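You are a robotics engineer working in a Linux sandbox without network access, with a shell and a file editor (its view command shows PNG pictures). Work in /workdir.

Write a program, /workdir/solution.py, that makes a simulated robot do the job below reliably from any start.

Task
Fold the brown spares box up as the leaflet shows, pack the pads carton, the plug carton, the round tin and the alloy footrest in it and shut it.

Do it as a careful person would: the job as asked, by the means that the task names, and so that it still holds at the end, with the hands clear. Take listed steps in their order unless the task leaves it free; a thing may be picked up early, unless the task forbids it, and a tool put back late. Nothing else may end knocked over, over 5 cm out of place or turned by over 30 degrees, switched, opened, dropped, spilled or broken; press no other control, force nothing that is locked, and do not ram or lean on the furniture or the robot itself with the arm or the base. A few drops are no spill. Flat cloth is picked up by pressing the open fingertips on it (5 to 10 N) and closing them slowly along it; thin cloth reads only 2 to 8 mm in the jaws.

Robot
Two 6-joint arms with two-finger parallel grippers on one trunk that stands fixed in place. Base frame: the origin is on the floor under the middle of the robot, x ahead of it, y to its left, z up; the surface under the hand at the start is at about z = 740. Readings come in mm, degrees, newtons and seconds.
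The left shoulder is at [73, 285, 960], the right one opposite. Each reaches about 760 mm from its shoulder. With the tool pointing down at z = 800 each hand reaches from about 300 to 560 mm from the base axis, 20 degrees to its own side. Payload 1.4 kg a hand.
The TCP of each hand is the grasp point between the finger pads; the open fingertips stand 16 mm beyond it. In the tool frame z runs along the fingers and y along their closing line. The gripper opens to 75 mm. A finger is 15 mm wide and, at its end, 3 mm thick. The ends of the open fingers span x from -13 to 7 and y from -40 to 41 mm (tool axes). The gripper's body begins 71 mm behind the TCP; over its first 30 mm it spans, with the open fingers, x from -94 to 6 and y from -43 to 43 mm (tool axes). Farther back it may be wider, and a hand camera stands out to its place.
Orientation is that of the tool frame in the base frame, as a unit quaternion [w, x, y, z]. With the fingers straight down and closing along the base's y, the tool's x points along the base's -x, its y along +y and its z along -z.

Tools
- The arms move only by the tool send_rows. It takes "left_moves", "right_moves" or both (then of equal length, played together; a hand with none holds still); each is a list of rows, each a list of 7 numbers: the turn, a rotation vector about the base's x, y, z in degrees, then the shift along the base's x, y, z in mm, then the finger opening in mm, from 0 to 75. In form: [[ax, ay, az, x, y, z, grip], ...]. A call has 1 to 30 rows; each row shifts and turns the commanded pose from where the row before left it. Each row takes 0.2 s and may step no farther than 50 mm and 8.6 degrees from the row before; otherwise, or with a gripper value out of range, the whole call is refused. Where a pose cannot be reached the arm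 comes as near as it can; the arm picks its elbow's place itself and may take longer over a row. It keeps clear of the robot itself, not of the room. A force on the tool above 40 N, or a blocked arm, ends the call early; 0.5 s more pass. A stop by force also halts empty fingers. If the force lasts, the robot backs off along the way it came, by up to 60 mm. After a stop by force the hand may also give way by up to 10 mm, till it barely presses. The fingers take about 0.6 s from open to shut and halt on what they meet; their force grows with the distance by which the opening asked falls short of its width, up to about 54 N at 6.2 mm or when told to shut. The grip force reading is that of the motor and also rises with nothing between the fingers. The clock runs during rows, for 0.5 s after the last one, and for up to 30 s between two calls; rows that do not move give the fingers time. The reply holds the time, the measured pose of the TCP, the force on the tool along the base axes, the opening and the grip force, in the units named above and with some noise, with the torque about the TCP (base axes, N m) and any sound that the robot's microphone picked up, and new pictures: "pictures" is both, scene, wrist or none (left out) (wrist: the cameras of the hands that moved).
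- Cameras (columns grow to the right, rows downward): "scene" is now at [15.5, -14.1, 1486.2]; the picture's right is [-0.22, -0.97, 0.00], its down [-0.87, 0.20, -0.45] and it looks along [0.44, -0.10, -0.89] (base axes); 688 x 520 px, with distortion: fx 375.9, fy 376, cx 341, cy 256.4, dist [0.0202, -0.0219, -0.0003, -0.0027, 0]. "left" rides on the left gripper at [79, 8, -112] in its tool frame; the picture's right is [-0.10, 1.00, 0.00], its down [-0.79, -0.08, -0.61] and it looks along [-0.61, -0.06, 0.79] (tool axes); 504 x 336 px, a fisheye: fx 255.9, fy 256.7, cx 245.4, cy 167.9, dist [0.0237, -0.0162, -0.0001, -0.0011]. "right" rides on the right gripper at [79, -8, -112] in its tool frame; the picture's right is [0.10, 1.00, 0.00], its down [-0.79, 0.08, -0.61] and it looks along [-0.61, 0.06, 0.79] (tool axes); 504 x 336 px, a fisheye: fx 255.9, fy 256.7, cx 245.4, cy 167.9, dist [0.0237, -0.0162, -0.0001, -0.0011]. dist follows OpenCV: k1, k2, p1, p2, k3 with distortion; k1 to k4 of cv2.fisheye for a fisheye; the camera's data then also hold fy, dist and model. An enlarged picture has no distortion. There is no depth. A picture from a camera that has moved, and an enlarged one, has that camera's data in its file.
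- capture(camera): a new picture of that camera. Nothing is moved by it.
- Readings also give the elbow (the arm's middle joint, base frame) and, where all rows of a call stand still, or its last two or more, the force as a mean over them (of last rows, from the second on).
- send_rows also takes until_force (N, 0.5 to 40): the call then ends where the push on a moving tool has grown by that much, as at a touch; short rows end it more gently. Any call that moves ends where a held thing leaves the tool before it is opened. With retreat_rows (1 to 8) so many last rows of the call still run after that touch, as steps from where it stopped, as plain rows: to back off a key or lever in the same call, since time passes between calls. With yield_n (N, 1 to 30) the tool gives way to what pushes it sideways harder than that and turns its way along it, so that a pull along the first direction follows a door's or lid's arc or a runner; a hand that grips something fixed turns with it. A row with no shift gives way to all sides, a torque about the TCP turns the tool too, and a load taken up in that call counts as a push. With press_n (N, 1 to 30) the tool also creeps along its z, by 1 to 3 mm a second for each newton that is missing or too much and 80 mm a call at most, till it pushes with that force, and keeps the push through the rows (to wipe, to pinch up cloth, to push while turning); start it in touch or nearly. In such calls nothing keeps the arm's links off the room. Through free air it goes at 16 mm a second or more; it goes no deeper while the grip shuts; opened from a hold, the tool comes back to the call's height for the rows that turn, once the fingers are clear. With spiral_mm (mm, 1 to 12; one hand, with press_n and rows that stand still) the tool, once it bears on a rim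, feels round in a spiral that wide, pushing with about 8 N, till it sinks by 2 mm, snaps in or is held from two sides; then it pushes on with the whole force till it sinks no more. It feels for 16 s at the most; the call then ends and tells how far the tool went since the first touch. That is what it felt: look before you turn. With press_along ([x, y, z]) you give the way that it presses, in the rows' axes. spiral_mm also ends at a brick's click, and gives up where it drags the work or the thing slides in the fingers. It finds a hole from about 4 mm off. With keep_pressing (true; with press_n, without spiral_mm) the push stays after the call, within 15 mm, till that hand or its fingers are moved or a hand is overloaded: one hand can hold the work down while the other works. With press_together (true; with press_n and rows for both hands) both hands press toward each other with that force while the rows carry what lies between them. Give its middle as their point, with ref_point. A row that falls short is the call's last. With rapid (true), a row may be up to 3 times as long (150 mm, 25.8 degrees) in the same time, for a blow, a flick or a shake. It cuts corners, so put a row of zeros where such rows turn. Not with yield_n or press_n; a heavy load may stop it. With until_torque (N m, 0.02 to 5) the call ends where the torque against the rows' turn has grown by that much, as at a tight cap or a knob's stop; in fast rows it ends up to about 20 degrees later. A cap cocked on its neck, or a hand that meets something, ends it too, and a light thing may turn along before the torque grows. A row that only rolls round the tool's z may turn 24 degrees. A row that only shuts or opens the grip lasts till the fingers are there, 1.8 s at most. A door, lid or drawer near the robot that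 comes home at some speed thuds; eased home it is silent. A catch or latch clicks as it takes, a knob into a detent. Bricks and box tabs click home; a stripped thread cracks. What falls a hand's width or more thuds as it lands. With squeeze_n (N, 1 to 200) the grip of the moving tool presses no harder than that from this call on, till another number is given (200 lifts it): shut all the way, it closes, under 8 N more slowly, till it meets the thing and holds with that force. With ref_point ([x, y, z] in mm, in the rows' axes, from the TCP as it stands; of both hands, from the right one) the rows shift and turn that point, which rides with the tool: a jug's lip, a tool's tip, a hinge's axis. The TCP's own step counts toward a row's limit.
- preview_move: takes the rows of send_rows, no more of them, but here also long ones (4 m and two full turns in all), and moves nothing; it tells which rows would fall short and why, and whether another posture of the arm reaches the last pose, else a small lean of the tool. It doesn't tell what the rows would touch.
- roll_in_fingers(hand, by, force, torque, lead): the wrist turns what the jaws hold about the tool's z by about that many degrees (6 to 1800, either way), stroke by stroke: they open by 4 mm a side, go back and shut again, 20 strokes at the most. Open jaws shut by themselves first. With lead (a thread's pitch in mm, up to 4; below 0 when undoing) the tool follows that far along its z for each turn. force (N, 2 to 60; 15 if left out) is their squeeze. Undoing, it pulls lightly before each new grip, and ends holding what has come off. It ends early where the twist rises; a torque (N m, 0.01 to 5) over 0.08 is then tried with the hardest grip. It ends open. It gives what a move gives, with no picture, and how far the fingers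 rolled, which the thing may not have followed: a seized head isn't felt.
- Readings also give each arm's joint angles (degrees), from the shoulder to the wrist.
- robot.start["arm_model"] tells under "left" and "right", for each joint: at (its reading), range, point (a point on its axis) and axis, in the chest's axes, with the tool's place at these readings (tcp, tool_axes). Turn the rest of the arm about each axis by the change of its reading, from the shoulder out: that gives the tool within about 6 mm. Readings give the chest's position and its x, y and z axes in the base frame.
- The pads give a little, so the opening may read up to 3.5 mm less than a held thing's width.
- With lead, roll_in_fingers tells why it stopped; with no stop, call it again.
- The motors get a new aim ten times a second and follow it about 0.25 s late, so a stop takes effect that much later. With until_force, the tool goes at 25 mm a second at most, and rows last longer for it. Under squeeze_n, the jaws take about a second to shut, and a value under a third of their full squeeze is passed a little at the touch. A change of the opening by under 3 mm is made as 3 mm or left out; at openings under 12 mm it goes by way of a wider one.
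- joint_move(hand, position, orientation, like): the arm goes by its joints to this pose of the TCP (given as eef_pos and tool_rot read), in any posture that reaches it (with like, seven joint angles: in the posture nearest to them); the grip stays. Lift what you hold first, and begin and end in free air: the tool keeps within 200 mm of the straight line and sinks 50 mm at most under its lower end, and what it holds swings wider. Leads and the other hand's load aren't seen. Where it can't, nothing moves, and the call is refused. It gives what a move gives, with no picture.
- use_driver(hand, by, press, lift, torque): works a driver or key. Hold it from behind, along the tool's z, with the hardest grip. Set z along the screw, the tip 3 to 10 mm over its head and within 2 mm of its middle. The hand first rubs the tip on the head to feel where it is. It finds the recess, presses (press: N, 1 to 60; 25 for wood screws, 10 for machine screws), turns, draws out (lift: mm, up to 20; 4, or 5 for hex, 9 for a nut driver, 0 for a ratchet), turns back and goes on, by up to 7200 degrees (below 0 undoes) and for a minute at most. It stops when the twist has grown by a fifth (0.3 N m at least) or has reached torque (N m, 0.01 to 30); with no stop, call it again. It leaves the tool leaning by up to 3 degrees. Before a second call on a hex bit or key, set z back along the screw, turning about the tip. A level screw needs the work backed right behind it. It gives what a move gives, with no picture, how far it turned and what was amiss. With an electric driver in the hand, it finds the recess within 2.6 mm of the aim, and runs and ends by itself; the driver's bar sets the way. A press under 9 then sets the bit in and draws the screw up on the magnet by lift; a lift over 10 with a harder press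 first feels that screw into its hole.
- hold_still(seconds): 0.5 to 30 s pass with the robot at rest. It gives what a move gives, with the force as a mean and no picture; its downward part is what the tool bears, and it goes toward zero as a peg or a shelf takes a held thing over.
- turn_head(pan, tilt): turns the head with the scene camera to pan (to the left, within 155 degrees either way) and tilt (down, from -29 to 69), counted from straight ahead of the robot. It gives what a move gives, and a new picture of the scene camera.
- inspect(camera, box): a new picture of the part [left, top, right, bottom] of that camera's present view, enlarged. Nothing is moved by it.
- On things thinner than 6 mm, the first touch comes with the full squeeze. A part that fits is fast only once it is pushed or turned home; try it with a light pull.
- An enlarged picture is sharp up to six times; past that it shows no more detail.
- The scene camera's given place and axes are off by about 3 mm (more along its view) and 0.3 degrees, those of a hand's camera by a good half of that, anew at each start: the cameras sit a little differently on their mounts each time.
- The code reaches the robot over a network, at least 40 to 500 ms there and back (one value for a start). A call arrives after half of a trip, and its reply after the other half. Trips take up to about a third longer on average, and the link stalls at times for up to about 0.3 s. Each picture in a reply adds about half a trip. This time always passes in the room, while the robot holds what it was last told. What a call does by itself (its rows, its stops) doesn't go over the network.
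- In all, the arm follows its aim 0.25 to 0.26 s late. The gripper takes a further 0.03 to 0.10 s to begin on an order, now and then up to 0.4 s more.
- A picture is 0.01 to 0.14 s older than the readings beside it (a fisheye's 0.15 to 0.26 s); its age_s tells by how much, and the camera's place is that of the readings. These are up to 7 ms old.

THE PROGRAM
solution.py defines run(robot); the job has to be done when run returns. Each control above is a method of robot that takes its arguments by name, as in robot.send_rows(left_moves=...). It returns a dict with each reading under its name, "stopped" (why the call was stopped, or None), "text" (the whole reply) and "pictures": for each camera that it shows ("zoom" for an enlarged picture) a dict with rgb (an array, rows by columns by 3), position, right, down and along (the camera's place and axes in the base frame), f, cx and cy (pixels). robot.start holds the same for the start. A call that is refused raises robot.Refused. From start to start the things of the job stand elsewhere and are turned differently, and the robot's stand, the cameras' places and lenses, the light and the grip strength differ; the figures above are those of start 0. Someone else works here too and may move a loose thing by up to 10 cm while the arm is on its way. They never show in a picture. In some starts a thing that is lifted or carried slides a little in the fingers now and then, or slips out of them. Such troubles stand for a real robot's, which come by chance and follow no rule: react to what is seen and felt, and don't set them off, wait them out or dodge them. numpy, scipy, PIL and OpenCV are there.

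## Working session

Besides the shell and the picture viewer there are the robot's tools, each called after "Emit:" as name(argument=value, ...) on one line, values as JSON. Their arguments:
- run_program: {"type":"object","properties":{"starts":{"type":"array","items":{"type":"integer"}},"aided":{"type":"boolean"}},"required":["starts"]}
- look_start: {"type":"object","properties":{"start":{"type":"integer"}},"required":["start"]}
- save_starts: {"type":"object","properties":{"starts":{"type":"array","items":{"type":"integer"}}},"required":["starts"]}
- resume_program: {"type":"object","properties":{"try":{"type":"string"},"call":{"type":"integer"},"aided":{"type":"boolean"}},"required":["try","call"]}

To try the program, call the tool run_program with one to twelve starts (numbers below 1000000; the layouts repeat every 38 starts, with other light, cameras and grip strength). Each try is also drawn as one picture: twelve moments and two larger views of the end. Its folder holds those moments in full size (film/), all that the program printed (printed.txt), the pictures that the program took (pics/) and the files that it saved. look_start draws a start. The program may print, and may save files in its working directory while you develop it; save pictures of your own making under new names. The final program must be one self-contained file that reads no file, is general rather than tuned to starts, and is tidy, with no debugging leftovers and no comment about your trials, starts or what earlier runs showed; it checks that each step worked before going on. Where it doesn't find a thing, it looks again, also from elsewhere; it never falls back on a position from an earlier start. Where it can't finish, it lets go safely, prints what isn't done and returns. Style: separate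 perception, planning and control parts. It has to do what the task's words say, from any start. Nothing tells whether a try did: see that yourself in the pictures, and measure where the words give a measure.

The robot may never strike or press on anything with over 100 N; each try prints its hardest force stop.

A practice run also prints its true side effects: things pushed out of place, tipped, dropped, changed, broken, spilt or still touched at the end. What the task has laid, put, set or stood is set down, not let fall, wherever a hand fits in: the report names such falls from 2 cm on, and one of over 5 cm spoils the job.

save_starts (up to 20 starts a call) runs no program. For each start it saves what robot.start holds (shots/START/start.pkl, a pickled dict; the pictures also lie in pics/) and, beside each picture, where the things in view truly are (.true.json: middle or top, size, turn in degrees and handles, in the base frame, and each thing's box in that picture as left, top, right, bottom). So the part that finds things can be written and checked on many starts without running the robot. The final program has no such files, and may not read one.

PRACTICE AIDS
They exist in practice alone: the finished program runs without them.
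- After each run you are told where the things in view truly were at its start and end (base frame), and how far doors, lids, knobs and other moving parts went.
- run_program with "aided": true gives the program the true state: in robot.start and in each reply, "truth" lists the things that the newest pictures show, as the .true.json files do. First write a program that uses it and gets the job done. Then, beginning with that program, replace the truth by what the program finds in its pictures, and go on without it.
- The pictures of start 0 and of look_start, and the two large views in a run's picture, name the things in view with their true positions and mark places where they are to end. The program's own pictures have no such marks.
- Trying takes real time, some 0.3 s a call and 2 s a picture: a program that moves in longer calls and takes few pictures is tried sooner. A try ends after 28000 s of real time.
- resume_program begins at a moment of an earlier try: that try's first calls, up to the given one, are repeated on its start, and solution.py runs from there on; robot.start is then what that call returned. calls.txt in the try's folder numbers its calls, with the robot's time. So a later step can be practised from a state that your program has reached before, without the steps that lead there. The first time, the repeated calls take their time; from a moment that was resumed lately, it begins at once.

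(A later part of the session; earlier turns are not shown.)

Emit:
run_program(starts=[23,0,1,11,9,28,12,3,24,17], aided=true)

```text
start 23: the program ran to its end; ended at 1227 s after 457 calls; force stops 1, the hardest at 40 N; side effects: spares box front is still touched; spares box roll is still touched; spares box inner is still touched; picture: runs/057_start23/film.png
truly, at the start (base frame, mm): brown spares box middle [452.0, 61.0, 741.0], turned -5.0 degrees; pads carton middle [259.0, -254.0, 750.0], turned 86.0 degrees; brown spares box inside top [452.0, 62.0, 743.0], turned -5.0 degrees; plug carton middle [587.0, -304.0, 750.0], turned -89.0 degrees; round tin middle [416.0, -264.0, 750.0], turned -146.0 degrees; alloy footrest middle [343.0, -297.0, 750.0], turned -91.0 degrees; brown spares box left front ear middle [325.0, -42.0, 741.0], turned to -0.0 degrees (shut 90.0, open 0.0); brown spares box left side middle [334.0, 70.0, 741.0], turned to 0.0 degrees (shut 90.0, open 0.0); brown spares box front wall middle [443.0, -52.0, 741.0], turned to -0.0 degrees (shut 90.0, open 0.0); brown spares box wall top middle [440.0, -82.0, 741.0], turned to -0.0 degrees (shut 90.0, open 0.0); brown spares box left back ear middle [344.0, 182.0, 741.0], turned to 0.0 degrees (shut 90.0, open 0.0); brown spares box inner wall middle [438.0, -111.0, 741.0], turned to -0.0 degrees (shut 90.0, open 0.0); brown spares box back wall middle [461.0, 173.0, 741.0], turned to -0.0 degrees (shut 90.0, open 0.0); brown spares box right front ear middle [560.0, -61.0, 741.0], turned to -0.0 degrees (shut 90.0, open 0.0); brown spares box right side middle [570.0, 51.0, 741.0], turned to 0.0 degrees (shut 90.0, open 0.0); brown spares box left lid wing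 middle [363.0, 293.0, 741.0], turned to 0.0 degrees (shut 90.0, open 0.0)
truly, at the end (base frame, mm): brown spares box middle [291.0, -415.0, 895.0], turned 0.0 degrees; brown spares box inside top [291.0, -412.0, 895.0], turned 0.0 degrees; round tin middle [401.0, -303.0, 750.0], turned -99.0 degrees; brown spares box inner wall middle [291.0, -470.0, 1010.0], turned to 91.8 degrees (shut 90.0, open 0.0); brown spares box wall top middle [291.0, -495.0, 1004.0], turned to 3.9 degrees (shut 90.0, open 0.0); brown spares box front wall middle [291.0, -489.0, 974.0], turned to 39.7 degrees (shut 90.0, open 0.0); brown spares box left front ear middle [183.0, -490.0, 982.0], turned to -8.0 degrees (shut 90.0, open 0.0); brown spares box right front ear middle [357.0, -467.0, 973.0], turned to 79.1 degrees (shut 90.0, open 0.0); brown spares box left side middle [187.0, -400.0, 914.0], turned to 62.2 degrees (shut 90.0, open 0.0); brown spares box right side middle [386.0, -399.0, 915.0], turned to 82.3 degrees (shut 90.0, open 0.0); brown spares box right back ear middle [357.0, -332.0, 869.0], turned to 93.9 degrees (shut 90.0, open 0.0); brown spares box left back ear middle [185.0, -312.0, 844.0], turned to -4.6 degrees (shut 90.0, open 0.0); brown spares box back wall middle [291.0, -325.0, 826.0], turned to 1.7 degrees (shut 90.0, open 0.0); brown spares box lid middle [291.0, -228.0, 781.0], turned to 14.9 degrees (shut 90.0, open 0.0); brown spares box left lid wing middle [183.0, -224.0, 780.0], turned to 0.2 degrees (shut 90.0, open 0.0); brown spares box right lid wing middle [398.0, -225.0, 779.0], turned to 0.9 degrees (shut 90.0, open 0.0)
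truly, parts that move: brown spares box left front ear turns from 90 (shut) to 0 (open) degrees: -0 at the start, -18.7 to 0.3 on the way, -8 at the end; brown spares box left side turns from 90 (shut) to 0 (open) degrees: 0 at the start, 0 to 145.5 on the way, 62.2 at the end; brown spares box front wall turns from 90 (shut) to 0 (open) degrees: -0 at the start, -0.6 to 92.2 on the way, 39.7 at the end; brown spares box wall top turns from 90 (shut) to 0 (open) degrees: -0 at the start, -1 to 14.5 on the way, 3.9 at the end; brown spares box left back ear turns from 90 (shut) to 0 (open) degrees: 0 at the start, -18.8 to 0.8 on the way, -4.6 at the end; brown spares box inner wall turns from 90 (shut) to 0 (open) degrees: -0 at the start, -0 to 99.1 on the way, 91.8 at the end; brown spares box back wall turns from 90 (shut) to 0 (open) degrees: -0 at the start, -0.6 to 9.1 on the way, 1.7 at the end; brown spares box right front ear turns from 90 (shut) to 0 (open) degrees: -0 at the start, -29.1 to 149.6 on the way, 79.1 at the end
Trouble: the near_back ear does not stay in
Trouble: the near_front ear does not stay in
Trouble: the near_front ear does not stay in
Trouble: the front wall has not locked
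Trouble: the box is not seen clearly
Trouble: the box is not seen clearly
Trouble: the box is not seen clearly

start 0: the program ran to its end; ended at 993 s after 424 calls; force stops 1, the hardest at 40 N; side effects: none; picture: runs/057_start0/film.png
truly, at the start (base frame, mm): brown spares box middle [319.0, 23.0, 741.0], turned 41.0 degrees; pads carton middle [398.0, -225.0, 750.0], turned 61.0 degrees; brown spares box inside top [318.0, 25.0, 743.0], turned 41.0 degrees; plug carton middle [610.0, -132.0, 750.0], turned 32.0 degrees; round tin middle [360.0, -388.0, 750.0], turned -67.0 degrees; alloy footrest middle [300.0, -242.0, 750.0], turned -61.0 degrees; brown spares box left side middle [229.0, -53.0, 741.0], turned to 0.0 degrees (shut 90.0, open 0.0); brown spares box back wall middle [245.0, 109.0, 741.0], turned to -0.0 degrees (shut 90.0, open 0.0); brown spares box left back ear middle [156.0, 32.0, 741.0], turned to 0.0 degrees (shut 90.0, open 0.0); brown spares box front wall middle [392.0, -63.0, 741.0], turned to -0.0 degrees (shut 90.0, open 0.0); brown spares box right side middle [409.0, 100.0, 741.0], turned to -0.0 degrees (shut 90.0, open 0.0); brown spares box left front ear middle [302.0, -139.0, 741.0], turned to -0.0 degrees (shut 90.0, open 0.0); brown spares box wall top middle [412.0, -86.0, 741.0], turned to -0.0 degrees (shut 90.0, open 0.0); brown spares box right back ear middle [335.0, 186.0, 741.0], turned to 0.0 degrees (shut 90.0, open 0.0); brown spares box lid middle [175.0, 192.0, 741.0], turned to -0.0 degrees (shut 90.0, open 0.0); brown spares box inner wall middle [431.0, -108.0, 741.0], turned to -0.0 degrees (shut 90.0, open 0.0)
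truly, at the end (base frame, mm): brown spares box middle [373.0, 17.0, 742.0], turned 3.0 degrees; pads carton middle [336.0, -291.0, 750.0], turned 90.0 degrees; brown spares box inside top [373.0, 18.0, 743.0], turned 3.0 degrees; plug carton middle [276.0, -400.0, 750.0], turned -91.0 degrees; round tin middle [360.0, -388.0, 750.0], turned -67.0 degrees; alloy footrest middle [276.0, -304.0, 750.0], turned 89.0 degrees; brown spares box lid flap middle [359.0, 341.0, 742.0], turned to 0.0 degrees (shut 90.0, open 0.0); brown spares box left lid wing middle [256.0, 236.0, 742.0], turned to 0.6 degrees (shut 90.0, open 0.0); brown spares box lid middle [363.0, 238.0, 741.0], turned to 0.0 degrees (shut 90.0, open 0.0); brown spares box inner wall middle [381.0, -148.0, 760.0], turned to 44.2 degrees (shut 90.0, open 0.0); brown spares box left front ear middle [273.0, -100.0, 764.0], turned to -3.4 degrees (shut 90.0, open 0.0); brown spares box right lid wing middle [471.0, 246.0, 742.0], turned to 0.7 degrees (shut 90.0, open 0.0)
truly, parts that move: brown spares box left side turns from 90 (shut) to 0 (open) degrees: 0 at the start, 0 to 144.1 on the way, 63.3 at the end; brown spares box back wall turns from 90 (shut) to 0 (open) degrees: -0 at the start, -0.9 to 0.6 on the way, 0 at the end; brown spares box left back ear turns from 90 (shut) to 0 (open) degrees: 0 at the start, -14.6 to 0.7 on the way, -4 at the end; brown spares box front wall turns from 90 (shut) to 0 (open) degrees: -0 at the start, -0.5 to 0.9 on the way, -0 at the end; brown spares box right side turns from 90 (shut) to 0 (open) degrees: -0 at the start, -0 to 148.1 on the way, 83 at the end; brown spares box left front ear turns from 90 (shut) to 0 (open) degrees: -0 at the start, -14.5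 to 1.3 on the way, -3.4 at the end; brown spares box wall top turns from 90 (shut) to 0 (open) degrees: -0 at the start, -0.9 to 6.8 on the way, 0.7 at the end; brown spares box right back ear turns from 90 (shut) to 0 (open) degrees: 0 at the start, -27.5 to 172 on the way, 93.4 at the end
Trouble: the near_back ear does not stay in
Trouble: the near_back ear does not stay in
Trouble: the near_back ear does not stay in
Trouble: the near_front ear does not stay in

start 1: the program ran to its end; ended at 791 s after 358 calls; force stops 1, the hardest at 40 N; side effects: spares box inner is still touched; picture: runs/057_start1/film.png
truly, at the start (base frame, mm): brown spares box middle [373.0, 203.0, 741.0], turned -22.0 degrees; pads carton middle [283.0, -154.0, 750.0], turned -109.0 degrees; brown spares box inside top [373.0, 205.0, 743.0], turned -22.0 degrees; plug carton middle [363.0, -99.0, 750.0], turned 102.0 degrees; round tin middle [488.0, -113.0, 750.0], turned -23.0 degrees; alloy footrest middle [423.0, -63.0, 750.0], turned -99.0 degrees; brown spares box front wall middle [330.0, 98.0, 741.0], turned to -0.0 degrees (shut 90.0, open 0.0); brown spares box left front ear middle [221.0, 143.0, 741.0], turned to -0.0 degrees (shut 90.0, open 0.0); brown spares box wall top middle [319.0, 71.0, 741.0], turned to -0.0 degrees (shut 90.0, open 0.0); brown spares box left side middle [263.0, 248.0, 741.0], turned to 0.0 degrees (shut 90.0, open 0.0); brown spares box inner wall middle [308.0, 43.0, 741.0], turned to -0.0 degrees (shut 90.0, open 0.0); brown spares box right front ear middle [440.0, 55.0, 741.0], turned to -0.0 degrees (shut 90.0, open 0.0); brown spares box right side middle [482.0, 159.0, 741.0], turned to 0.0 degrees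 (shut 90.0, open 0.0); brown spares box back wall middle [415.0, 308.0, 741.0], turned to -0.0 degrees (shut 90.0, open 0.0); brown spares box left back ear middle [305.0, 352.0, 741.0], turned to 0.0 degrees (shut 90.0, open 0.0); brown spares box right back ear middle [524.0, 264.0, 741.0], turned to 0.0 degrees (shut 90.0, open 0.0)
truly, at the end (base frame, mm): brown spares box middle [389.0, 30.0, 742.0], turned 5.0 degrees; pads carton middle [281.0, -305.0, 750.0], turned 89.0 degrees; brown spares box inside top [389.0, 32.0, 743.0], turned 5.0 degrees; plug carton middle [354.0, -307.0, 750.0], turned 90.0 degrees; round tin middle [282.0, -401.0, 750.0], turned 23.0 degrees; alloy footrest middle [414.0, -304.0, 750.0], turned 90.0 degrees; brown spares box left front ear middle [323.0, -66.0, 776.0], turned to 77.6 degrees (shut 90.0, open 0.0); brown spares box inner wall middle [401.0, -111.0, 778.0], turned to 83.0 degrees (shut 90.0, open 0.0); brown spares box wall top middle [401.0, -112.0, 751.0], turned to 6.3 degrees (shut 90.0, open 0.0); brown spares box front wall middle [399.0, -82.0, 746.0], turned to 9.4 degrees (shut 90.0, open 0.0); brown spares box left back ear middle [308.0, 108.0, 777.0], turned to 86.6 degrees (shut 90.0, open 0.0); brown spares box left side middle [288.0, 21.0, 767.0], turned to 69.7 degrees (shut 90.0, open 0.0); brown spares box back wall middle [379.0, 143.0, 742.0], turned to -0.3 degrees (shut 90.0, open 0.0); brown spares box right back ear middle [448.0, 117.0, 773.0], turned to 94.5 degrees (shut 90.0, open 0.0); brown spares box right front ear middle [465.0, -54.0, 772.0], turned to 74.9 degrees (shut 90.0, open 0.0); brown spares box right side middle [484.0, 39.0, 768.0], turned to 80.4 degrees (shut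 90.0, open 0.0)
truly, parts that move: brown spares box front wall turns from 90 (shut) to 0 (open) degrees: -0 at the start, -0.5 to 90.1 on the way, 9.4 at the end; brown spares box left front ear turns from 90 (shut) to 0 (open) degrees: -0 at the start, -16.5 to 149.6 on the way, 77.6 at the end; brown spares box wall top turns from 90 (shut) to 0 (open) degrees: -0 at the start, -4.9 to 8 on the way, 6.3 at the end; brown spares box left side turns from 90 (shut) to 0 (open) degrees: 0 at the start, 0 to 144.7 on the way, 69.7 at the end; brown spares box inner wall turns from 90 (shut) to 0 (open) degrees: -0 at the start, -0 to 96.9 on the way, 83 at the end; brown spares box right front ear turns from 90 (shut) to 0 (open) degrees: -0 at the start, -27.3 to 148.4 on the way, 74.9 at the end; brown spares box right side turns from 90 (shut) to 0 (open) degrees: 0 at the start, 0 to 148.1 on the way, 80.4 at the end; brown spares box back wall turns from 90 (shut) to 0 (open) degrees: -0 at the start, -0.8 to 1.5 on the way, -0.3 at the end
Trouble: the right arm cannot reach [339. -67. 788.]
Trouble: the right arm cannot reach [ 337. -112.  802.]
Trouble: the right arm cannot reach [ 336. -111.  802.]
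Trouble: the right arm cannot reach [ 336. -111.  802.]
Trouble: the right arm cannot reach [ 336. -111.  802.]
Trouble: the right arm cannot reach [ 336. -111.  802.]
Trouble: the right arm cannot reach [ 336. -111.  802.]
Trouble: the right arm cannot reach [ 336. -111.  802.]

start 11: the program ran to its end; ended at 970 s after 435 calls; force stops 2, the hardest at 40 N; side effects: spares box roll is still touched; spares box inner is still touched; spares box left front ear is still touched; picture: runs/057_start11/film.png
truly, at the start (base frame, mm): brown spares box middle [463.0, 238.0, 741.0], turned 21.0 degrees; pads carton middle [438.0, -195.0, 750.0], turned 180.0 degrees; brown spares box inside top [463.0, 240.0, 743.0], turned 21.0 degrees; plug carton middle [588.0, -53.0, 750.0], turned -23.0 degrees; round tin middle [432.0, -44.0, 750.0], turned -45.0 degrees; alloy footrest middle [694.0, -62.0, 750.0], turned 122.0 degrees; brown spares box left side middle [353.0, 195.0, 741.0], turned to 0.0 degrees (shut 90.0, open 0.0); brown spares box left front ear middle [394.0, 91.0, 741.0], turned to -0.0 degrees (shut 90.0, open 0.0); brown spares box left back ear middle [312.0, 300.0, 741.0], turned to 0.0 degrees (shut 90.0, open 0.0); brown spares box front wall middle [504.0, 132.0, 741.0], turned to -0.0 degrees (shut 90.0, open 0.0); brown spares box wall top middle [515.0, 105.0, 741.0], turned to -0.0 degrees (shut 90.0, open 0.0); brown spares box back wall middle [422.0, 344.0, 741.0], turned to -0.0 degrees (shut 90.0, open 0.0); brown spares box inner wall middle [526.0, 77.0, 741.0], turned to -0.0 degrees (shut 90.0, open 0.0); brown spares box left lid wing middle [282.0, 409.0, 741.0], turned to 0.0 degrees (shut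 90.0, open 0.0); brown spares box right side middle [573.0, 281.0, 741.0], turned to -0.0 degrees (shut 90.0, open 0.0); brown spares box lid middle [383.0, 444.0, 741.0], turned to -0.0 degrees (shut 90.0, open 0.0)
truly, at the end (base frame, mm): brown spares box middle [307.0, -418.0, 911.0], turned 2.0 degrees; brown spares box inside top [307.0, -415.0, 911.0], turned 2.0 degrees; plug carton middle [512.0, -302.0, 750.0], turned -89.0 degrees; alloy footrest middle [555.0, -304.0, 750.0], turned 91.0 degrees; brown spares box left front ear middle [229.0, -462.0, 975.0], turned to 99.6 degrees (shut 90.0, open 0.0); brown spares box inner wall middle [296.0, -483.0, 1012.0], turned to 125.7 degrees (shut 90.0, open 0.0); brown spares box front wall middle [299.0, -496.0, 988.0], turned to 31.4 degrees (shut 90.0, open 0.0); brown spares box wall top middle [296.0, -507.0, 1016.0], turned to 0.8 degrees (shut 90.0, open 0.0); brown spares box right front ear middle [364.0, -464.0, 995.0], turned to 87.7 degrees (shut 90.0, open 0.0); brown spares box left side middle [206.0, -405.0, 918.0], turned to 75.1 degrees (shut 90.0, open 0.0); brown spares box right side middle [398.0, -399.0, 944.0], turned to 81.4 degrees (shut 90.0, open 0.0); brown spares box left back ear middle [238.0, -332.0, 875.0], turned to 85.7 degrees (shut 90.0, open 0.0); brown spares box right back ear middle [374.0, -332.0, 894.0], turned to 92.3 degrees (shut 90.0, open 0.0); brown spares box back wall middle [313.0, -328.0, 842.0], turned to 1.2 degrees (shut 90.0, open 0.0); brown spares box lid middle [317.0, -233.0, 792.0], turned to 10.7 degrees (shut 90.0, open 0.0); brown spares box left lid wing middle [211.0, -233.0, 775.0], turned to -1.0 degrees (shut 90.0, open 0.0)
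truly, parts that move: brown spares box left side turns from 90 (shut) to 0 (open) degrees: 0 at the start, 0 to 144.8 on the way, 75.1 at the end; brown spares box left front ear turns from 90 (shut) to 0 (open) degrees: -0 at the start, -16.8 to 149.7 on the way, 99.6 at the end; brown spares box left back ear turns from 90 (shut) to 0 (open) degrees: 0 at the start, -16.9 to 172 on the way, 85.7 at the end; brown spares box front wall turns from 90 (shut) to 0 (open) degrees: -0 at the start, -0.6 to 85.4 on the way, 31.4 at the end; brown spares box wall top turns from 90 (shut) to 0 (open) degrees: -0 at the start, -8.5 to 9.8 on the way, 0.8 at the end; brown spares box back wall turns from 90 (shut) to 0 (open) degrees: -0 at the start, -1.5 to 13.4 on the way, 1.2 at the end; brown spares box inner wall turns from 90 (shut) to 0 (open) degrees: -0 at the start, -0 to 146 on the way, 125.7 at the end; brown spares box left lid wing turns from 90 (shut) to 0 (open) degrees: 0 at the start, -1 to 0 on the way, -1 at the end
Trouble: the front wall has not locked
Trouble: the front wall has not locked
Trouble: the box is not seen clearly
Trouble: the box is not seen clearly

start 9: the program ran to its end; ended at 819 s after 367 calls; force stops 0; side effects: spares box front is still touched; spares box roll is still touched; spares box inner is still touched; picture: runs/057_start9/film.png
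truly, at the start (base frame, mm): brown spares box middle [323.0, 225.0, 741.0], turned 34.0 degrees; pads carton middle [515.0, -135.0, 750.0], turned 49.0 degrees; brown spares box inside top [322.0, 226.0, 743.0], turned 34.0 degrees; plug carton middle [357.0, -74.0, 750.0], turned -63.0 degrees; round tin middle [190.0, -83.0, 750.0], turned 75.0 degrees; alloy footrest middle [267.0, -331.0, 750.0], turned 43.0 degrees; brown spares box left front ear middle [289.0, 65.0, 741.0], turned to -0.0 degrees (shut 90.0, open 0.0); brown spares box front wall middle [387.0, 131.0, 741.0], turned to -0.0 degrees (shut 90.0, open 0.0); brown spares box wall top middle [404.0, 107.0, 741.0], turned to -0.0 degrees (shut 90.0, open 0.0); brown spares box left side middle [225.0, 158.0, 741.0], turned to 0.0 degrees (shut 90.0, open 0.0); brown spares box inner wall middle [420.0, 83.0, 741.0], turned to -0.0 degrees (shut 90.0, open 0.0); brown spares box right front ear middle [484.0, 199.0, 741.0], turned to -0.0 degrees (shut 90.0, open 0.0); brown spares box left back ear middle [162.0, 251.0, 741.0], turned to 0.0 degrees (shut 90.0, open 0.0); brown spares box right side middle [420.0, 292.0, 741.0], turned to -0.0 degrees (shut 90.0, open 0.0); brown spares box back wall middle [259.0, 318.0, 741.0], turned to -0.0 degrees (shut 90.0, open 0.0); brown spares box right back ear middle [357.0, 384.0, 741.0], turned to 0.0 degrees (shut 90.0, open 0.0)
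truly, at the end (base frame, mm): brown spares box middle [292.0, -418.0, 896.0], turned 1.0 degrees; pads carton middle [446.0, -304.0, 750.0], turned 90.0 degrees; brown spares box inside top [292.0, -415.0, 897.0], turned 1.0 degrees; brown spares box left front ear middle [223.0, -469.0, 979.0], turned to 74.2 degrees (shut 90.0, open 0.0); brown spares box inner wall middle [293.0, -469.0, 1012.0], turned to 92.4 degrees (shut 90.0, open 0.0); brown spares box wall top middle [293.0, -495.0, 1006.0], turned to 2.0 degrees (shut 90.0, open 0.0); brown spares box front wall middle [293.0, -490.0, 977.0], turned to 41.0 degrees (shut 90.0, open 0.0); brown spares box right front ear middle [362.0, -466.0, 977.0], turned to 77.9 degrees (shut 90.0, open 0.0); brown spares box left side middle [194.0, -402.0, 917.0], turned to 77.5 degrees (shut 90.0, open 0.0); brown spares box right side middle [389.0, -400.0, 916.0], turned to 77.6 degrees (shut 90.0, open 0.0); brown spares box left back ear middle [222.0, -332.0, 868.0], turned to 85.5 degrees (shut 90.0, open 0.0); brown spares box right back ear middle [359.0, -333.0, 869.0], turned to 91.7 degrees (shut 90.0, open 0.0); brown spares box back wall middle [291.0, -329.0, 826.0], turned to 2.7 degrees (shut 90.0, open 0.0); brown spares box lid middle [289.0, -231.0, 781.0], turned to 14.9 degrees (shut 90.0, open 0.0); brown spares box left lid wing middle [182.0, -229.0, 780.0], turned to 0.5 degrees (shut 90.0, open 0.0); brown spares box right lid wing middle [397.0, -227.0, 780.0], turned to 1.4 degrees (shut 90.0, open 0.0)
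truly, parts that move: brown spares box left front ear turns from 90 (shut) to 0 (open) degrees: -0 at the start, -15.4 to 150.2 on the way, 74.2 at the end; brown spares box front wall turns from 90 (shut) to 0 (open) degrees: -0 at the start, -0.5 to 92.8 on the way, 41 at the end; brown spares box wall top turns from 90 (shut) to 0 (open) degrees: -0 at the start, -1 to 5.7 on the way, 2 at the end; brown spares box left side turns from 90 (shut) to 0 (open) degrees: 0 at the start, 0 to 144.4 on the way, 77.5 at the end; brown spares box inner wall turns from 90 (shut) to 0 (open) degrees: -0 at the start, -0 to 94.7 on the way, 92.4 at the end; brown spares box right front ear turns from 90 (shut) to 0 (open) degrees: -0 at the start, -27.3 to 149.5 on the way, 77.9 at the end; brown spares box left back ear turns from 90 (shut) to 0 (open) degrees: 0 at the start, -15.6 to 172 on the way, 85.5 at the end; brown spares box right side turns from 90 (shut) to 0 (open) degrees: -0 at the start, -0 to 148 on the way, 77.6 at the end
Trouble: the front wall has not locked
Trouble: the box is not seen clearly
Trouble: the box is not seen clearly
Trouble: the box is not seen clearly

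start 28: the program ran to its end; ended at 951 s after 439 calls; force stops 1, the hardest at 40 N; side effects: spares box front is still touched; spares box roll is still touched; spares box inner is still touched; picture: runs/057_start28/film.png
truly, at the start (base frame, mm): brown spares box middle [264.0, 195.0, 741.0], turned -35.0 degrees; pads carton middle [368.0, -101.0, 750.0], turned -39.0 degrees; brown spares box inside top [265.0, 197.0, 743.0], turned -35.0 degrees; plug carton middle [370.0, -209.0, 750.0], turned -57.0 degrees; round tin middle [284.0, -224.0, 750.0], turned 143.0 degrees; alloy footrest middle [498.0, -225.0, 750.0], turned 60.0 degrees; brown spares box right front ear middle [297.0, 36.0, 741.0], turned to -0.0 degrees (shut 90.0, open 0.0); brown spares box front wall middle [199.0, 102.0, 741.0], turned to -0.0 degrees (shut 90.0, open 0.0); brown spares box wall top middle [182.0, 78.0, 741.0], turned to -0.0 degrees (shut 90.0, open 0.0); brown spares box inner wall middle [165.0, 53.0, 741.0], turned to -0.0 degrees (shut 90.0, open 0.0); brown spares box right side middle [361.0, 128.0, 741.0], turned to 0.0 degrees (shut 90.0, open 0.0); brown spares box left side middle [167.0, 263.0, 741.0], turned to 0.0 degrees (shut 90.0, open 0.0); brown spares box right back ear middle [425.0, 220.0, 741.0], turned to 0.0 degrees (shut 90.0, open 0.0); brown spares box back wall middle [328.0, 288.0, 741.0], turned to -0.0 degrees (shut 90.0, open 0.0); brown spares box left back ear middle [231.0, 355.0, 741.0], turned to 0.0 degrees (shut 90.0, open 0.0); leaflet middle [624.0, 150.0, 873.0], turned -93.0 degrees
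truly, at the end (base frame, mm): brown spares box middle [293.0, -424.0, 902.0], turned 0.0 degrees; brown spares box inside top [293.0, -422.0, 902.0], turned 0.0 degrees; brown spares box left front ear middle [224.0, -475.0, 983.0], turned to 77.1 degrees (shut 90.0, open 0.0); brown spares box inner wall middle [294.0, -476.0, 1015.0], turned to 95.3 degrees (shut 90.0, open 0.0); brown spares box wall top middle [294.0, -502.0, 1011.0], turned to 2.3 degrees (shut 90.0, open 0.0); brown spares box front wall middle [294.0, -497.0, 982.0], turned to 41.7 degrees (shut 90.0, open 0.0); brown spares box right front ear middle [362.0, -474.0, 982.0], turned to 78.4 degrees (shut 90.0, open 0.0); brown spares box left side middle [195.0, -409.0, 922.0], turned to 76.1 degrees (shut 90.0, open 0.0); brown spares box right side middle [390.0, -407.0, 922.0], turned to 78.6 degrees (shut 90.0, open 0.0); brown spares box left back ear middle [223.0, -337.0, 875.0], turned to 85.7 degrees (shut 90.0, open 0.0); brown spares box right back ear middle [361.0, -339.0, 876.0], turned to 91.7 degrees (shut 90.0, open 0.0); brown spares box back wall middle [293.0, -334.0, 833.0], turned to 3.5 degrees (shut 90.0, open 0.0); brown spares box lid middle [292.0, -238.0, 785.0], turned to 11.3 degrees (shut 90.0, open 0.0); brown spares box left lid wing middle [184.0, -235.0, 784.0], turned to 0.5 degrees (shut 90.0, open 0.0); brown spares box right lid wing middle [399.0, -234.0, 784.0], turned to 0.5 degrees (shut 90.0, open 0.0); brown spares box lid flap middle [291.0, -142.0, 747.0], turned to 8.6 degrees (shut 90.0, open 0.0)
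truly, parts that move: brown spares box right front ear turns from 90 (shut) to 0 (open) degrees: -0 at the start, -27.2 to 149.3 on the way, 78.4 at the end; brown spares box front wall turns from 90 (shut) to 0 (open) degrees: -0 at the start, -0.7 to 92.3 on the way, 41.7 at the end; brown spares box wall top turns from 90 (shut) to 0 (open) degrees: -0 at the start, -1.2 to 7.4 on the way, 2.3 at the end; brown spares box inner wall turns from 90 (shut) to 0 (open) degrees: -0 at the start, -0 to 110.8 on the way, 95.3 at the end; brown spares box right side turns from 90 (shut) to 0 (open) degrees: 0 at the start, -0.1 to 148.1 on the way, 78.6 at the end; brown spares box left side turns from 90 (shut) to 0 (open) degrees: 0 at the start, 0 to 143.9 on the way, 76.1 at the end; brown spares box right back ear turns from 90 (shut) to 0 (open) degrees: 0 at the start, -27.3 to 172.1 on the way, 91.7 at the end; brown spares box back wall turns from 90 (shut) to 0 (open) degrees: -0 at the start, -1.5 to 15.1 on the way, 3.5 at the end
Trouble: the front wall has not locked
Trouble: the box is not seen clearly
Trouble: the right arm cannot reach [ 332. -476.  851.]
Trouble: the right arm cannot reach [ 331. -471.  851.]

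start 12: the program ran to its end; ended at 1085 s after 500 calls; force stops 2, the hardest at 40 N; side effects: spares box inner is still touched; picture: runs/057_start12/film.png
truly, at the start (base frame, mm): brown spares box middle [294.0, 140.0, 741.0], turned 7.0 degrees; pads carton middle [371.0, -294.0, 750.0], turned -49.0 degrees; brown spares box inside top [294.0, 142.0, 743.0], turned 7.0 degrees; plug carton middle [308.0, -140.0, 750.0], turned 78.0 degrees; round tin middle [384.0, -160.0, 750.0], turned -23.0 degrees; alloy footrest middle [477.0, -71.0, 750.0], turned 111.0 degrees; brown spares box front wall middle [309.0, 27.0, 741.0], turned to -0.0 degrees (shut 90.0, open 0.0); brown spares box right side middle [411.0, 155.0, 741.0], turned to 0.0 degrees (shut 90.0, open 0.0); brown spares box back wall middle [280.0, 252.0, 741.0], turned to -0.0 degrees (shut 90.0, open 0.0); brown spares box wall top middle [312.0, -2.0, 741.0], turned to -0.0 degrees (shut 90.0, open 0.0); brown spares box left side middle [177.0, 125.0, 741.0], turned to 0.0 degrees (shut 90.0, open 0.0); brown spares box inner wall middle [316.0, -31.0, 741.0], turned to -0.0 degrees (shut 90.0, open 0.0); brown spares box right front ear middle [425.0, 43.0, 741.0], turned to -0.0 degrees (shut 90.0, open 0.0); brown spares box right back ear middle [397.0, 266.0, 741.0], turned to 0.0 degrees (shut 90.0, open 0.0); brown spares box left front ear middle [191.0, 13.0, 741.0], turned to -0.0 degrees (shut 90.0, open 0.0); brown spares box left back ear middle [163.0, 236.0, 741.0], turned to 0.0 degrees (shut 90.0, open 0.0)
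truly, at the end (base frame, mm): brown spares box middle [391.0, 26.0, 742.0], turned 7.0 degrees; pads carton middle [371.0, -294.0, 750.0], turned -49.0 degrees; brown spares box inside top [391.0, 28.0, 743.0], turned 7.0 degrees; plug carton middle [281.0, -309.0, 750.0], turned 100.0 degrees; round tin middle [288.0, -403.0, 750.0], turned 58.0 degrees; alloy footrest middle [468.0, -314.0, 750.0], turned 90.0 degrees; brown spares box left front ear middle [325.0, -71.0, 778.0], turned to 78.2 degrees (shut 90.0, open 0.0); brown spares box inner wall middle [407.0, -114.0, 768.0], turned to 97.2 degrees (shut 90.0, open 0.0); brown spares box wall top middle [408.0, -116.0, 742.0], turned to 3.5 degrees (shut 90.0, open 0.0); brown spares box front wall middle [404.0, -86.0, 741.0], turned to 0.0 degrees (shut 90.0, open 0.0); brown spares box left back ear middle [306.0, 102.0, 778.0], turned to 87.0 degrees (shut 90.0, open 0.0); brown spares box left side middle [289.0, 14.0, 766.0], turned to 64.9 degrees (shut 90.0, open 0.0); brown spares box right front ear middle [467.0, -55.0, 771.0], turned to 78.2 degrees (shut 90.0, open 0.0); brown spares box back wall middle [378.0, 139.0, 742.0], turned to -0.1 degrees (shut 90.0, open 0.0); brown spares box right back ear middle [446.0, 115.0, 771.0], turned to 93.6 degrees (shut 90.0, open 0.0); brown spares box right side middle [485.0, 37.0, 768.0], turned to 84.2 degrees (shut 90.0, open 0.0)
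truly, parts that move: brown spares box front wall turns from 90 (shut) to 0 (open) degrees: -0 at the start, -0.8 to 88.6 on the way, 0 at the end; brown spares box right side turns from 90 (shut) to 0 (open) degrees: 0 at the start, 0 to 148.1 on the way, 84.2 at the end; brown spares box back wall turns from 90 (shut) to 0 (open) degrees: -0 at the start, -1 to 0.6 on the way, -0.1 at the end; brown spares box wall top turns from 90 (shut) to 0 (open) degrees: -0 at the start, -3.3 to 7.6 on the way, 3.5 at the end; brown spares box left side turns from 90 (shut) to 0 (open) degrees: 0 at the start, 0 to 144.2 on the way, 64.9 at the end; brown spares box inner wall turns from 90 (shut) to 0 (open) degrees: -0 at the start, -0 to 109.1 on the way, 97.2 at the end; brown spares box right front ear turns from 90 (shut) to 0 (open) degrees: -0 at the start, -27.3 to 150.1 on the way, 78.2 at the end; brown spares box right back ear turns from 90 (shut) to 0 (open) degrees: 0 at the start, -27.5 to 172.1 on the way, 93.6 at the end
Trouble: the near panel does not stay up
Trouble: the right arm cannot reach [336. -66. 786.]
Trouble: the right arm cannot reach [ 335. -116.  791.]
Trouble: the right arm cannot reach [ 335. -116.  791.]
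Trouble: the right arm cannot reach [ 334. -116.  791.]
Trouble: the right arm cannot reach [ 334. -115.  791.]
Trouble: the right arm cannot reach [ 334. -115.  791.]
Trouble: the right arm cannot reach [ 334. -115.  791.]
Trouble: the right arm cannot reach [ 334. -115.  791.]

start 3: the program ran to its end; ended at 826 s after 350 calls; force stops 1, the hardest at 40 N; side effects: none; picture: runs/057_start3/film.png
truly, at the start (base frame, mm): brown spares box middle [324.0, 182.0, 741.0], turned 18.0 degrees; pads carton middle [223.0, -91.0, 750.0], turned -31.0 degrees; brown spares box inside top [323.0, 184.0, 743.0], turned 18.0 degrees; plug carton middle [388.0, -351.0, 750.0], turned 80.0 degrees; round tin middle [346.0, -237.0, 750.0], turned -93.0 degrees; alloy footrest middle [509.0, -5.0, 750.0], turned -169.0 degrees; brown spares box front wall middle [358.0, 74.0, 741.0], turned to -0.0 degrees (shut 90.0, open 0.0); brown spares box wall top middle [367.0, 46.0, 741.0], turned to -0.0 degrees (shut 90.0, open 0.0); brown spares box inner wall middle [376.0, 18.0, 741.0], turned to -0.0 degrees (shut 90.0, open 0.0); brown spares box left front ear middle [245.0, 39.0, 741.0], turned to -0.0 degrees (shut 90.0, open 0.0); brown spares box left side middle [211.0, 146.0, 741.0], turned to 0.0 degrees (shut 90.0, open 0.0); brown spares box right front ear middle [470.0, 111.0, 741.0], turned to -0.0 degrees (shut 90.0, open 0.0); brown spares box right side middle [436.0, 218.0, 741.0], turned to 0.0 degrees (shut 90.0, open 0.0); brown spares box back wall middle [289.0, 290.0, 741.0], turned to -0.0 degrees (shut 90.0, open 0.0); brown spares box left back ear middle [177.0, 253.0, 741.0], turned to 0.0 degrees (shut 90.0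, open 0.0); brown spares box right back ear middle [402.0, 325.0, 741.0], turned to 0.0 degrees (shut 90.0, open 0.0)
truly, at the end (base frame, mm): brown spares box middle [375.0, 22.0, 742.0], turned 4.0 degrees; pads carton middle [284.0, -304.0, 750.0], turned -60.0 degrees; brown spares box inside top [375.0, 24.0, 743.0], turned 4.0 degrees; plug carton middle [388.0, -351.0, 750.0], turned 80.0 degrees; round tin middle [284.0, -409.0, 750.0], turned -48.0 degrees; alloy footrest middle [451.0, -292.0, 750.0], turned 90.0 degrees; brown spares box lid flap middle [351.0, 346.0, 742.0], turned to 0.1 degrees (shut 90.0, open 0.0); brown spares box left lid wing middle [251.0, 238.0, 742.0], turned to 0.6 degrees (shut 90.0, open 0.0); brown spares box lid middle [359.0, 243.0, 741.0], turned to 0.1 degrees (shut 90.0, open 0.0); brown spares box inner wall middle [387.0, -142.0, 761.0], turned to 44.2 degrees (shut 90.0, open 0.0); brown spares box right lid wing middle [466.0, 254.0, 742.0], turned to 0.6 degrees (shut 90.0, open 0.0); brown spares box left front ear middle [278.0, -98.0, 764.0], turned to -4.0 degrees (shut 90.0, open 0.0)
truly, parts that move: brown spares box front wall turns from 90 (shut) to 0 (open) degrees: -0 at the start, -0.5 to 1 on the way, 0 at the end; brown spares box wall top turns from 90 (shut) to 0 (open) degrees: -0 at the start, -0.8 to 7.1 on the way, 2.6 at the end; brown spares box inner wall turns from 90 (shut) to 0 (open) degrees: -0 at the start, -0 to 84.3 on the way, 44.2 at the end; brown spares box left front ear turns from 90 (shut) to 0 (open) degrees: -0 at the start, -16.1 to 0.8 on the way, -4 at the end; brown spares box left side turns from 90 (shut) to 0 (open) degrees: 0 at the start, 0 to 144.5 on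 the way, 64 at the end; brown spares box right front ear turns from 90 (shut) to 0 (open) degrees: -0 at the start, -25.9 to 0.2 on the way, -7 at the end; brown spares box right side turns from 90 (shut) to 0 (open) degrees: 0 at the start, 0 to 147.6 on the way, 66.6 at the end; brown spares box back wall turns from 90 (shut) to 0 (open) degrees: -0 at the start, -0.7 to 0.8 on the way, -0.1 at the end
Trouble: the near_back ear does not stay in
Trouble: the near_back ear does not stay in
Trouble: the near_back ear does not stay in
Trouble: the near_back ear does not stay in

start 24: the program ran to its end; ended at 866 s after 363 calls; force stops 1, the hardest at 40 N; side effects: spares box front is still touched; spares box roll is still touched; spares box inner is still touched; spares box left dust is still touched; picture: runs/057_start24/film.png
truly, at the start (base frame, mm): brown spares box middle [375.0, 233.0, 741.0], turned 8.0 degrees; pads carton middle [489.0, -15.0, 750.0], turned -113.0 degrees; brown spares box inside top [375.0, 234.0, 743.0], turned 8.0 degrees; plug carton middle [653.0, 35.0, 750.0], turned -157.0 degrees; round tin middle [514.0, -170.0, 750.0], turned 168.0 degrees; alloy footrest middle [355.0, -126.0, 750.0], turned 119.0 degrees; brown spares box left front ear middle [273.0, 106.0, 741.0], turned to -0.0 degrees (shut 90.0, open 0.0); brown spares box left side middle [258.0, 217.0, 741.0], turned to -0.0 degrees (shut 90.0, open 0.0); brown spares box front wall middle [390.0, 120.0, 741.0], turned to -0.0 degrees (shut 90.0, open 0.0); brown spares box wall top middle [394.0, 91.0, 741.0], turned to -0.0 degrees (shut 90.0, open 0.0); brown spares box inner wall middle [398.0, 62.0, 741.0], turned to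 -0.0 degrees (shut 90.0, open 0.0); brown spares box left back ear middle [243.0, 329.0, 741.0], turned to 0.0 degrees (shut 90.0, open 0.0); brown spares box right front ear middle [507.0, 137.0, 741.0], turned to -0.0 degrees (shut 90.0, open 0.0); brown spares box back wall middle [360.0, 345.0, 741.0], turned to -0.0 degrees (shut 90.0, open 0.0); brown spares box right side middle [492.0, 248.0, 741.0], turned to 0.0 degrees (shut 90.0, open 0.0); brown spares box right back ear middle [477.0, 360.0, 741.0], turned to 0.0 degrees (shut 90.0, open 0.0)
truly, at the end (base frame, mm): brown spares box middle [291.0, -418.0, 901.0], turned 0.0 degrees; pads carton middle [431.0, -302.0, 750.0], turned 90.0 degrees; brown spares box inside top [291.0, -416.0, 901.0], turned 0.0 degrees; plug carton middle [498.0, -320.0, 750.0], turned 90.0 degrees; brown spares box left front ear middle [222.0, -470.0, 980.0], turned to 77.7 degrees (shut 90.0, open 0.0); brown spares box inner wall middle [291.0, -473.0, 1013.0], turned to 96.2 degrees (shut 90.0, open 0.0); brown spares box wall top middle [291.0, -499.0, 1008.0], turned to 2.9 degrees (shut 90.0, open 0.0); brown spares box front wall middle [291.0, -493.0, 979.0], turned to 40.8 degrees (shut 90.0, open 0.0); brown spares box right front ear middle [359.0, -471.0, 979.0], turned to 78.5 degrees (shut 90.0, open 0.0); brown spares box left side middle [194.0, -402.0, 922.0], turned to 78.5 degrees (shut 90.0, open 0.0); brown spares box right side middle [387.0, -403.0, 921.0], turned to 80.2 degrees (shut 90.0, open 0.0); brown spares box left back ear middle [223.0, -331.0, 875.0], turned to 87.4 degrees (shut 90.0, open 0.0); brown spares box right back ear middle [359.0, -335.0, 876.0], turned to 93.2 degrees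 (shut 90.0, open 0.0); brown spares box back wall middle [292.0, -327.0, 833.0], turned to 2.7 degrees (shut 90.0, open 0.0); brown spares box lid middle [292.0, -230.0, 786.0], turned to 10.8 degrees (shut 90.0, open 0.0); brown spares box left lid wing middle [184.0, -226.0, 785.0], turned to 1.3 degrees (shut 90.0, open 0.0)
truly, parts that move: brown spares box left front ear turns from 90 (shut) to 0 (open) degrees: -0 at the start, -16.9 to 149.4 on the way, 77.7 at the end; brown spares box left side turns from 90 (shut) to 0 (open) degrees: -0 at the start, -0 to 144.8 on the way, 78.5 at the end; brown spares box front wall turns from 90 (shut) to 0 (open) degrees: -0 at the start, -0.6 to 90.1 on the way, 40.8 at the end; brown spares box wall top turns from 90 (shut) to 0 (open) degrees: -0 at the start, -1.7 to 10.8 on the way, 2.9 at the end; brown spares box inner wall turns from 90 (shut) to 0 (open) degrees: -0 at the start, -0 to 108.5 on the way, 96.2 at the end; brown spares box left back ear turns from 90 (shut) to 0 (open) degrees: 0 at the start, -17 to 172 on the way, 87.4 at the end; brown spares box right front ear turns from 90 (shut) to 0 (open) degrees: -0 at the start, -27.2 to 149.8 on the way, 78.5 at the end; brown spares box back wall turns from 90 (shut) to 0 (open) degrees: -0 at the start, -1 to 14.6 on the way, 2.7 at the end
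Trouble: the fingers did not get under the front wall
Trouble: the front wall has not locked
Trouble: the box is not seen clearly
Trouble: the box is not seen clearly

start 17: the program ran to its end; ended at 1950 s after 938 calls; force stops 4, the hardest at 41 N; side effects: none; picture: runs/057_start17/film.png
truly, at the start (base frame, mm): brown spares box middle [477.0, 208.0, 741.0], turned -29.0 degrees; pads carton middle [471.0, -54.0, 750.0], turned -72.0 degrees; brown spares box inside top [477.0, 209.0, 743.0], turned -29.0 degrees; plug carton middle [433.0, -215.0, 750.0], turned -10.0 degrees; round tin middle [339.0, -184.0, 750.0], turned -19.0 degrees; alloy footrest middle [565.0, -193.0, 750.0], turned -24.0 degrees; brown spares box left front ear middle [319.0, 167.0, 741.0], turned to -0.0 degrees (shut 90.0, open 0.0); brown spares box left side middle [373.0, 265.0, 741.0], turned to 0.0 degrees (shut 90.0, open 0.0); brown spares box front wall middle [421.0, 109.0, 741.0], turned to -0.0 degrees (shut 90.0, open 0.0); brown spares box wall top middle [407.0, 83.0, 741.0], turned to -0.0 degrees (shut 90.0, open 0.0); brown spares box inner wall middle [392.0, 57.0, 741.0], turned to -0.0 degrees (shut 90.0, open 0.0); brown spares box left back ear middle [428.0, 363.0, 741.0], turned to 0.0 degrees (shut 90.0, open 0.0); brown spares box back wall middle [532.0, 306.0, 741.0], turned to -0.0 degrees (shut 90.0, open 0.0); brown spares box right front ear middle [525.0, 52.0, 741.0], turned to -0.0 degrees (shut 90.0, open 0.0); brown spares box right side middle [580.0, 150.0, 741.0], turned to 0.0 degrees (shut 90.0, open 0.0); brown spares box right back ear middle [634.0, 248.0, 741.0], turned to 0.0 degrees (shut 90.0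, open 0.0)
truly, at the end (base frame, mm): brown spares box middle [417.0, -242.0, 741.0], turned 7.0 degrees; pads carton middle [410.0, -199.0, 753.0], turned 97.0 degrees; brown spares box inside top [416.0, -240.0, 743.0], turned 7.0 degrees; plug carton middle [471.0, -234.0, 753.0], turned 97.0 degrees; round tin middle [419.0, -284.0, 753.0], turned 78.0 degrees; alloy footrest middle [363.0, -245.0, 753.0], turned 98.0 degrees; brown spares box left front ear middle [365.0, -333.0, 768.0], turned to 89.6 degrees (shut 90.0, open 0.0); brown spares box wall top middle [427.0, -324.0, 795.0], turned to 76.2 degrees (shut 90.0, open 0.0); brown spares box left side middle [325.0, -254.0, 768.0], turned to 89.0 degrees (shut 90.0, open 0.0); brown spares box front wall middle [428.0, -328.0, 768.0], turned to 89.6 degrees (shut 90.0, open 0.0); brown spares box inner wall middle [427.0, -321.0, 770.0], turned to 102.8 degrees (shut 90.0, open 0.0); brown spares box left lid wing middle [321.0, -180.0, 858.0], turned to 90.6 degrees (shut 90.0, open 0.0); brown spares box lid flap middle [408.0, -177.0, 960.0], turned to -5.0 degrees (shut 90.0, open 0.0); brown spares box lid middle [404.0, -148.0, 861.0], turned to 56.0 degrees (shut 90.0, open 0.0); brown spares box left back ear middle [344.0, -170.0, 768.0], turned to 94.8 degrees (shut 90.0, open 0.0); brown spares box right lid wing middle [493.0, -157.0, 858.0], turned to 90.1 degrees (shut 90.0, open 0.0)
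truly, parts that move: brown spares box left front ear turns from 90 (shut) to 0 (open) degrees: -0 at the start, -16.7 to 149.1 on the way, 89.6 at the end; brown spares box left side turns from 90 (shut) to 0 (open) degrees: 0 at the start, 0 to 144.6 on the way, 89 at the end; brown spares box front wall turns from 90 (shut) to 0 (open) degrees: -0 at the start, -0.6 to 92.5 on the way, 89.6 at the end; brown spares box wall top turns from 90 (shut) to 0 (open) degrees: -0 at the start, -4.8 to 81 on the way, 76.2 at the end; brown spares box inner wall turns from 90 (shut) to 0 (open) degrees: -0 at the start, -0 to 154.3 on the way, 102.8 at the end; brown spares box left back ear turns from 90 (shut) to 0 (open) degrees: 0 at the start, -16.8 to 172.1 on the way, 94.8 at the end; brown spares box back wall turns from 90 (shut) to 0 (open) degrees: -0 at the start, -1.4 to 90.5 on the way, 61.6 at the end; brown spares box right front ear turns from 90 (shut) to 0 (open) degrees: -0 at the start, -24.6 to 149.4 on the way, 89.6 at the end
Trouble: the front wall has not locked
Trouble: the front wall has not locked
Trouble: the back wall does not stay up
Trouble: the back wall does not stay up
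Trouble: the lid does not stay shut
Trouble: the lid does not stay shut
Trouble: the right arm cannot reach [ 425. -319.  835.]
Trouble: the right arm cannot reach [ 435. -374.  860.]
```

Emit:
resume_program(try="056_start23", call=615, aided=true)

```text
start 23: the program ran to its end; ended at 1804 s after 130 calls; force stops 2, the hardest at 40 N; side effects: none; picture: runs/058_start23/film.png
truly, at the start (base frame, mm): brown spares box middle [452.0, 61.0, 741.0], turned -5.0 degrees; pads carton middle [259.0, -254.0, 750.0], turned 86.0 degrees; brown spares box inside top [452.0, 62.0, 743.0], turned -5.0 degrees; plug carton middle [587.0, -304.0, 750.0], turned -89.0 degrees; round tin middle [416.0, -264.0, 750.0], turned -146.0 degrees; alloy footrest middle [343.0, -297.0, 750.0], turned -91.0 degrees; brown spares box left front ear middle [325.0, -42.0, 741.0], turned to -0.0 degrees (shut 90.0, open 0.0); brown spares box left side middle [334.0, 70.0, 741.0], turned to 0.0 degrees (shut 90.0, open 0.0); brown spares box front wall middle [443.0, -52.0, 741.0], turned to -0.0 degrees (shut 90.0, open 0.0); brown spares box wall top middle [440.0, -82.0, 741.0], turned to -0.0 degrees (shut 90.0, open 0.0); brown spares box left back ear middle [344.0, 182.0, 741.0], turned to 0.0 degrees (shut 90.0, open 0.0); brown spares box inner wall middle [438.0, -111.0, 741.0], turned to -0.0 degrees (shut 90.0, open 0.0); brown spares box back wall middle [461.0, 173.0, 741.0], turned to -0.0 degrees (shut 90.0, open 0.0); brown spares box right front ear middle [560.0, -61.0, 741.0], turned to -0.0 degrees (shut 90.0, open 0.0); brown spares box right side middle [570.0, 51.0, 741.0], turned to 0.0 degrees (shut 90.0, open 0.0); brown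 spares box left lid wing middle [363.0, 293.0, 741.0], turned to 0.0 degrees (shut 90.0, open 0.0)
truly, at the end (base frame, mm): brown spares box middle [391.0, -213.0, 741.0], turned 2.0 degrees; pads carton middle [388.0, -168.0, 753.0], turned 92.0 degrees; brown spares box inside top [391.0, -211.0, 743.0], turned 2.0 degrees; plug carton middle [444.0, -215.0, 753.0], turned 89.0 degrees; round tin middle [381.0, -238.0, 753.0], turned -62.0 degrees; alloy footrest middle [332.0, -207.0, 753.0], turned -87.0 degrees; brown spares box left front ear middle [332.0, -298.0, 767.0], turned to 89.6 degrees (shut 90.0, open 0.0); brown spares box wall top middle [394.0, -296.0, 795.0], turned to 87.7 degrees (shut 90.0, open 0.0); brown spares box front wall middle [394.0, -300.0, 768.0], turned to 89.5 degrees (shut 90.0, open 0.0); brown spares box inner wall middle [394.0, -292.0, 769.0], turned to 91.5 degrees (shut 90.0, open 0.0); brown spares box left side middle [300.0, -216.0, 768.0], turned to 91.4 degrees (shut 90.0, open 0.0); brown spares box lid flap middle [389.0, -148.0, 960.0], turned to -6.1 degrees (shut 90.0, open 0.0); brown spares box right front ear middle [455.0, -294.0, 767.0], turned to 89.6 degrees (shut 90.0, open 0.0); brown spares box left lid wing middle [305.0, -142.0, 858.0], turned to 98.5 degrees (shut 90.0, open 0.0); brown spares box lid middle [388.0, -119.0, 861.0], turned to 56.0 degrees (shut 90.0, open 0.0); brown spares box left back ear middle [327.0, -135.0, 767.0], turned to 96.8 degrees (shut 90.0, open 0.0)
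truly, parts that move: brown spares box left front ear turns from 90 (shut) to 0 (open) degrees: -0 at the start, -19.1 to 150.4 on the way, 89.6 at the end; brown spares box left side turns from 90 (shut) to 0 (open) degrees: 0 at the start, 0 to 145.5 on the way, 91.4 at the end; brown spares box front wall turns from 90 (shut) to 0 (open) degrees: -0 at the start, -0.5 to 95.7 on the way, 89.5 at the end; brown spares box wall top turns from 90 (shut) to 0 (open) degrees: -0 at the start, -0.9 to 89.3 on the way, 87.7 at the end; brown spares box left back ear turns from 90 (shut) to 0 (open) degrees: 0 at the start, -19.2 to 172 on the way, 96.8 at the end; brown spares box inner wall turns from 90 (shut) to 0 (open) degrees: -0 at the start, -0 to 123.2 on the way, 91.5 at the end; brown spares box back wall turns from 90 (shut) to 0 (open) degrees: -0 at the start, -1 to 90.6 on the way, 62.8 at the end; brown spares box right front ear turns from 90 (shut) to 0 (open) degrees: -0 at the start, -23 to 149.8 on the way, 89.6 at the end
Trouble: the lid does not stay shut
Trouble: the lid does not stay shut
Trouble: the lid does not stay shut
Trouble: the box is not seen clearly
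```

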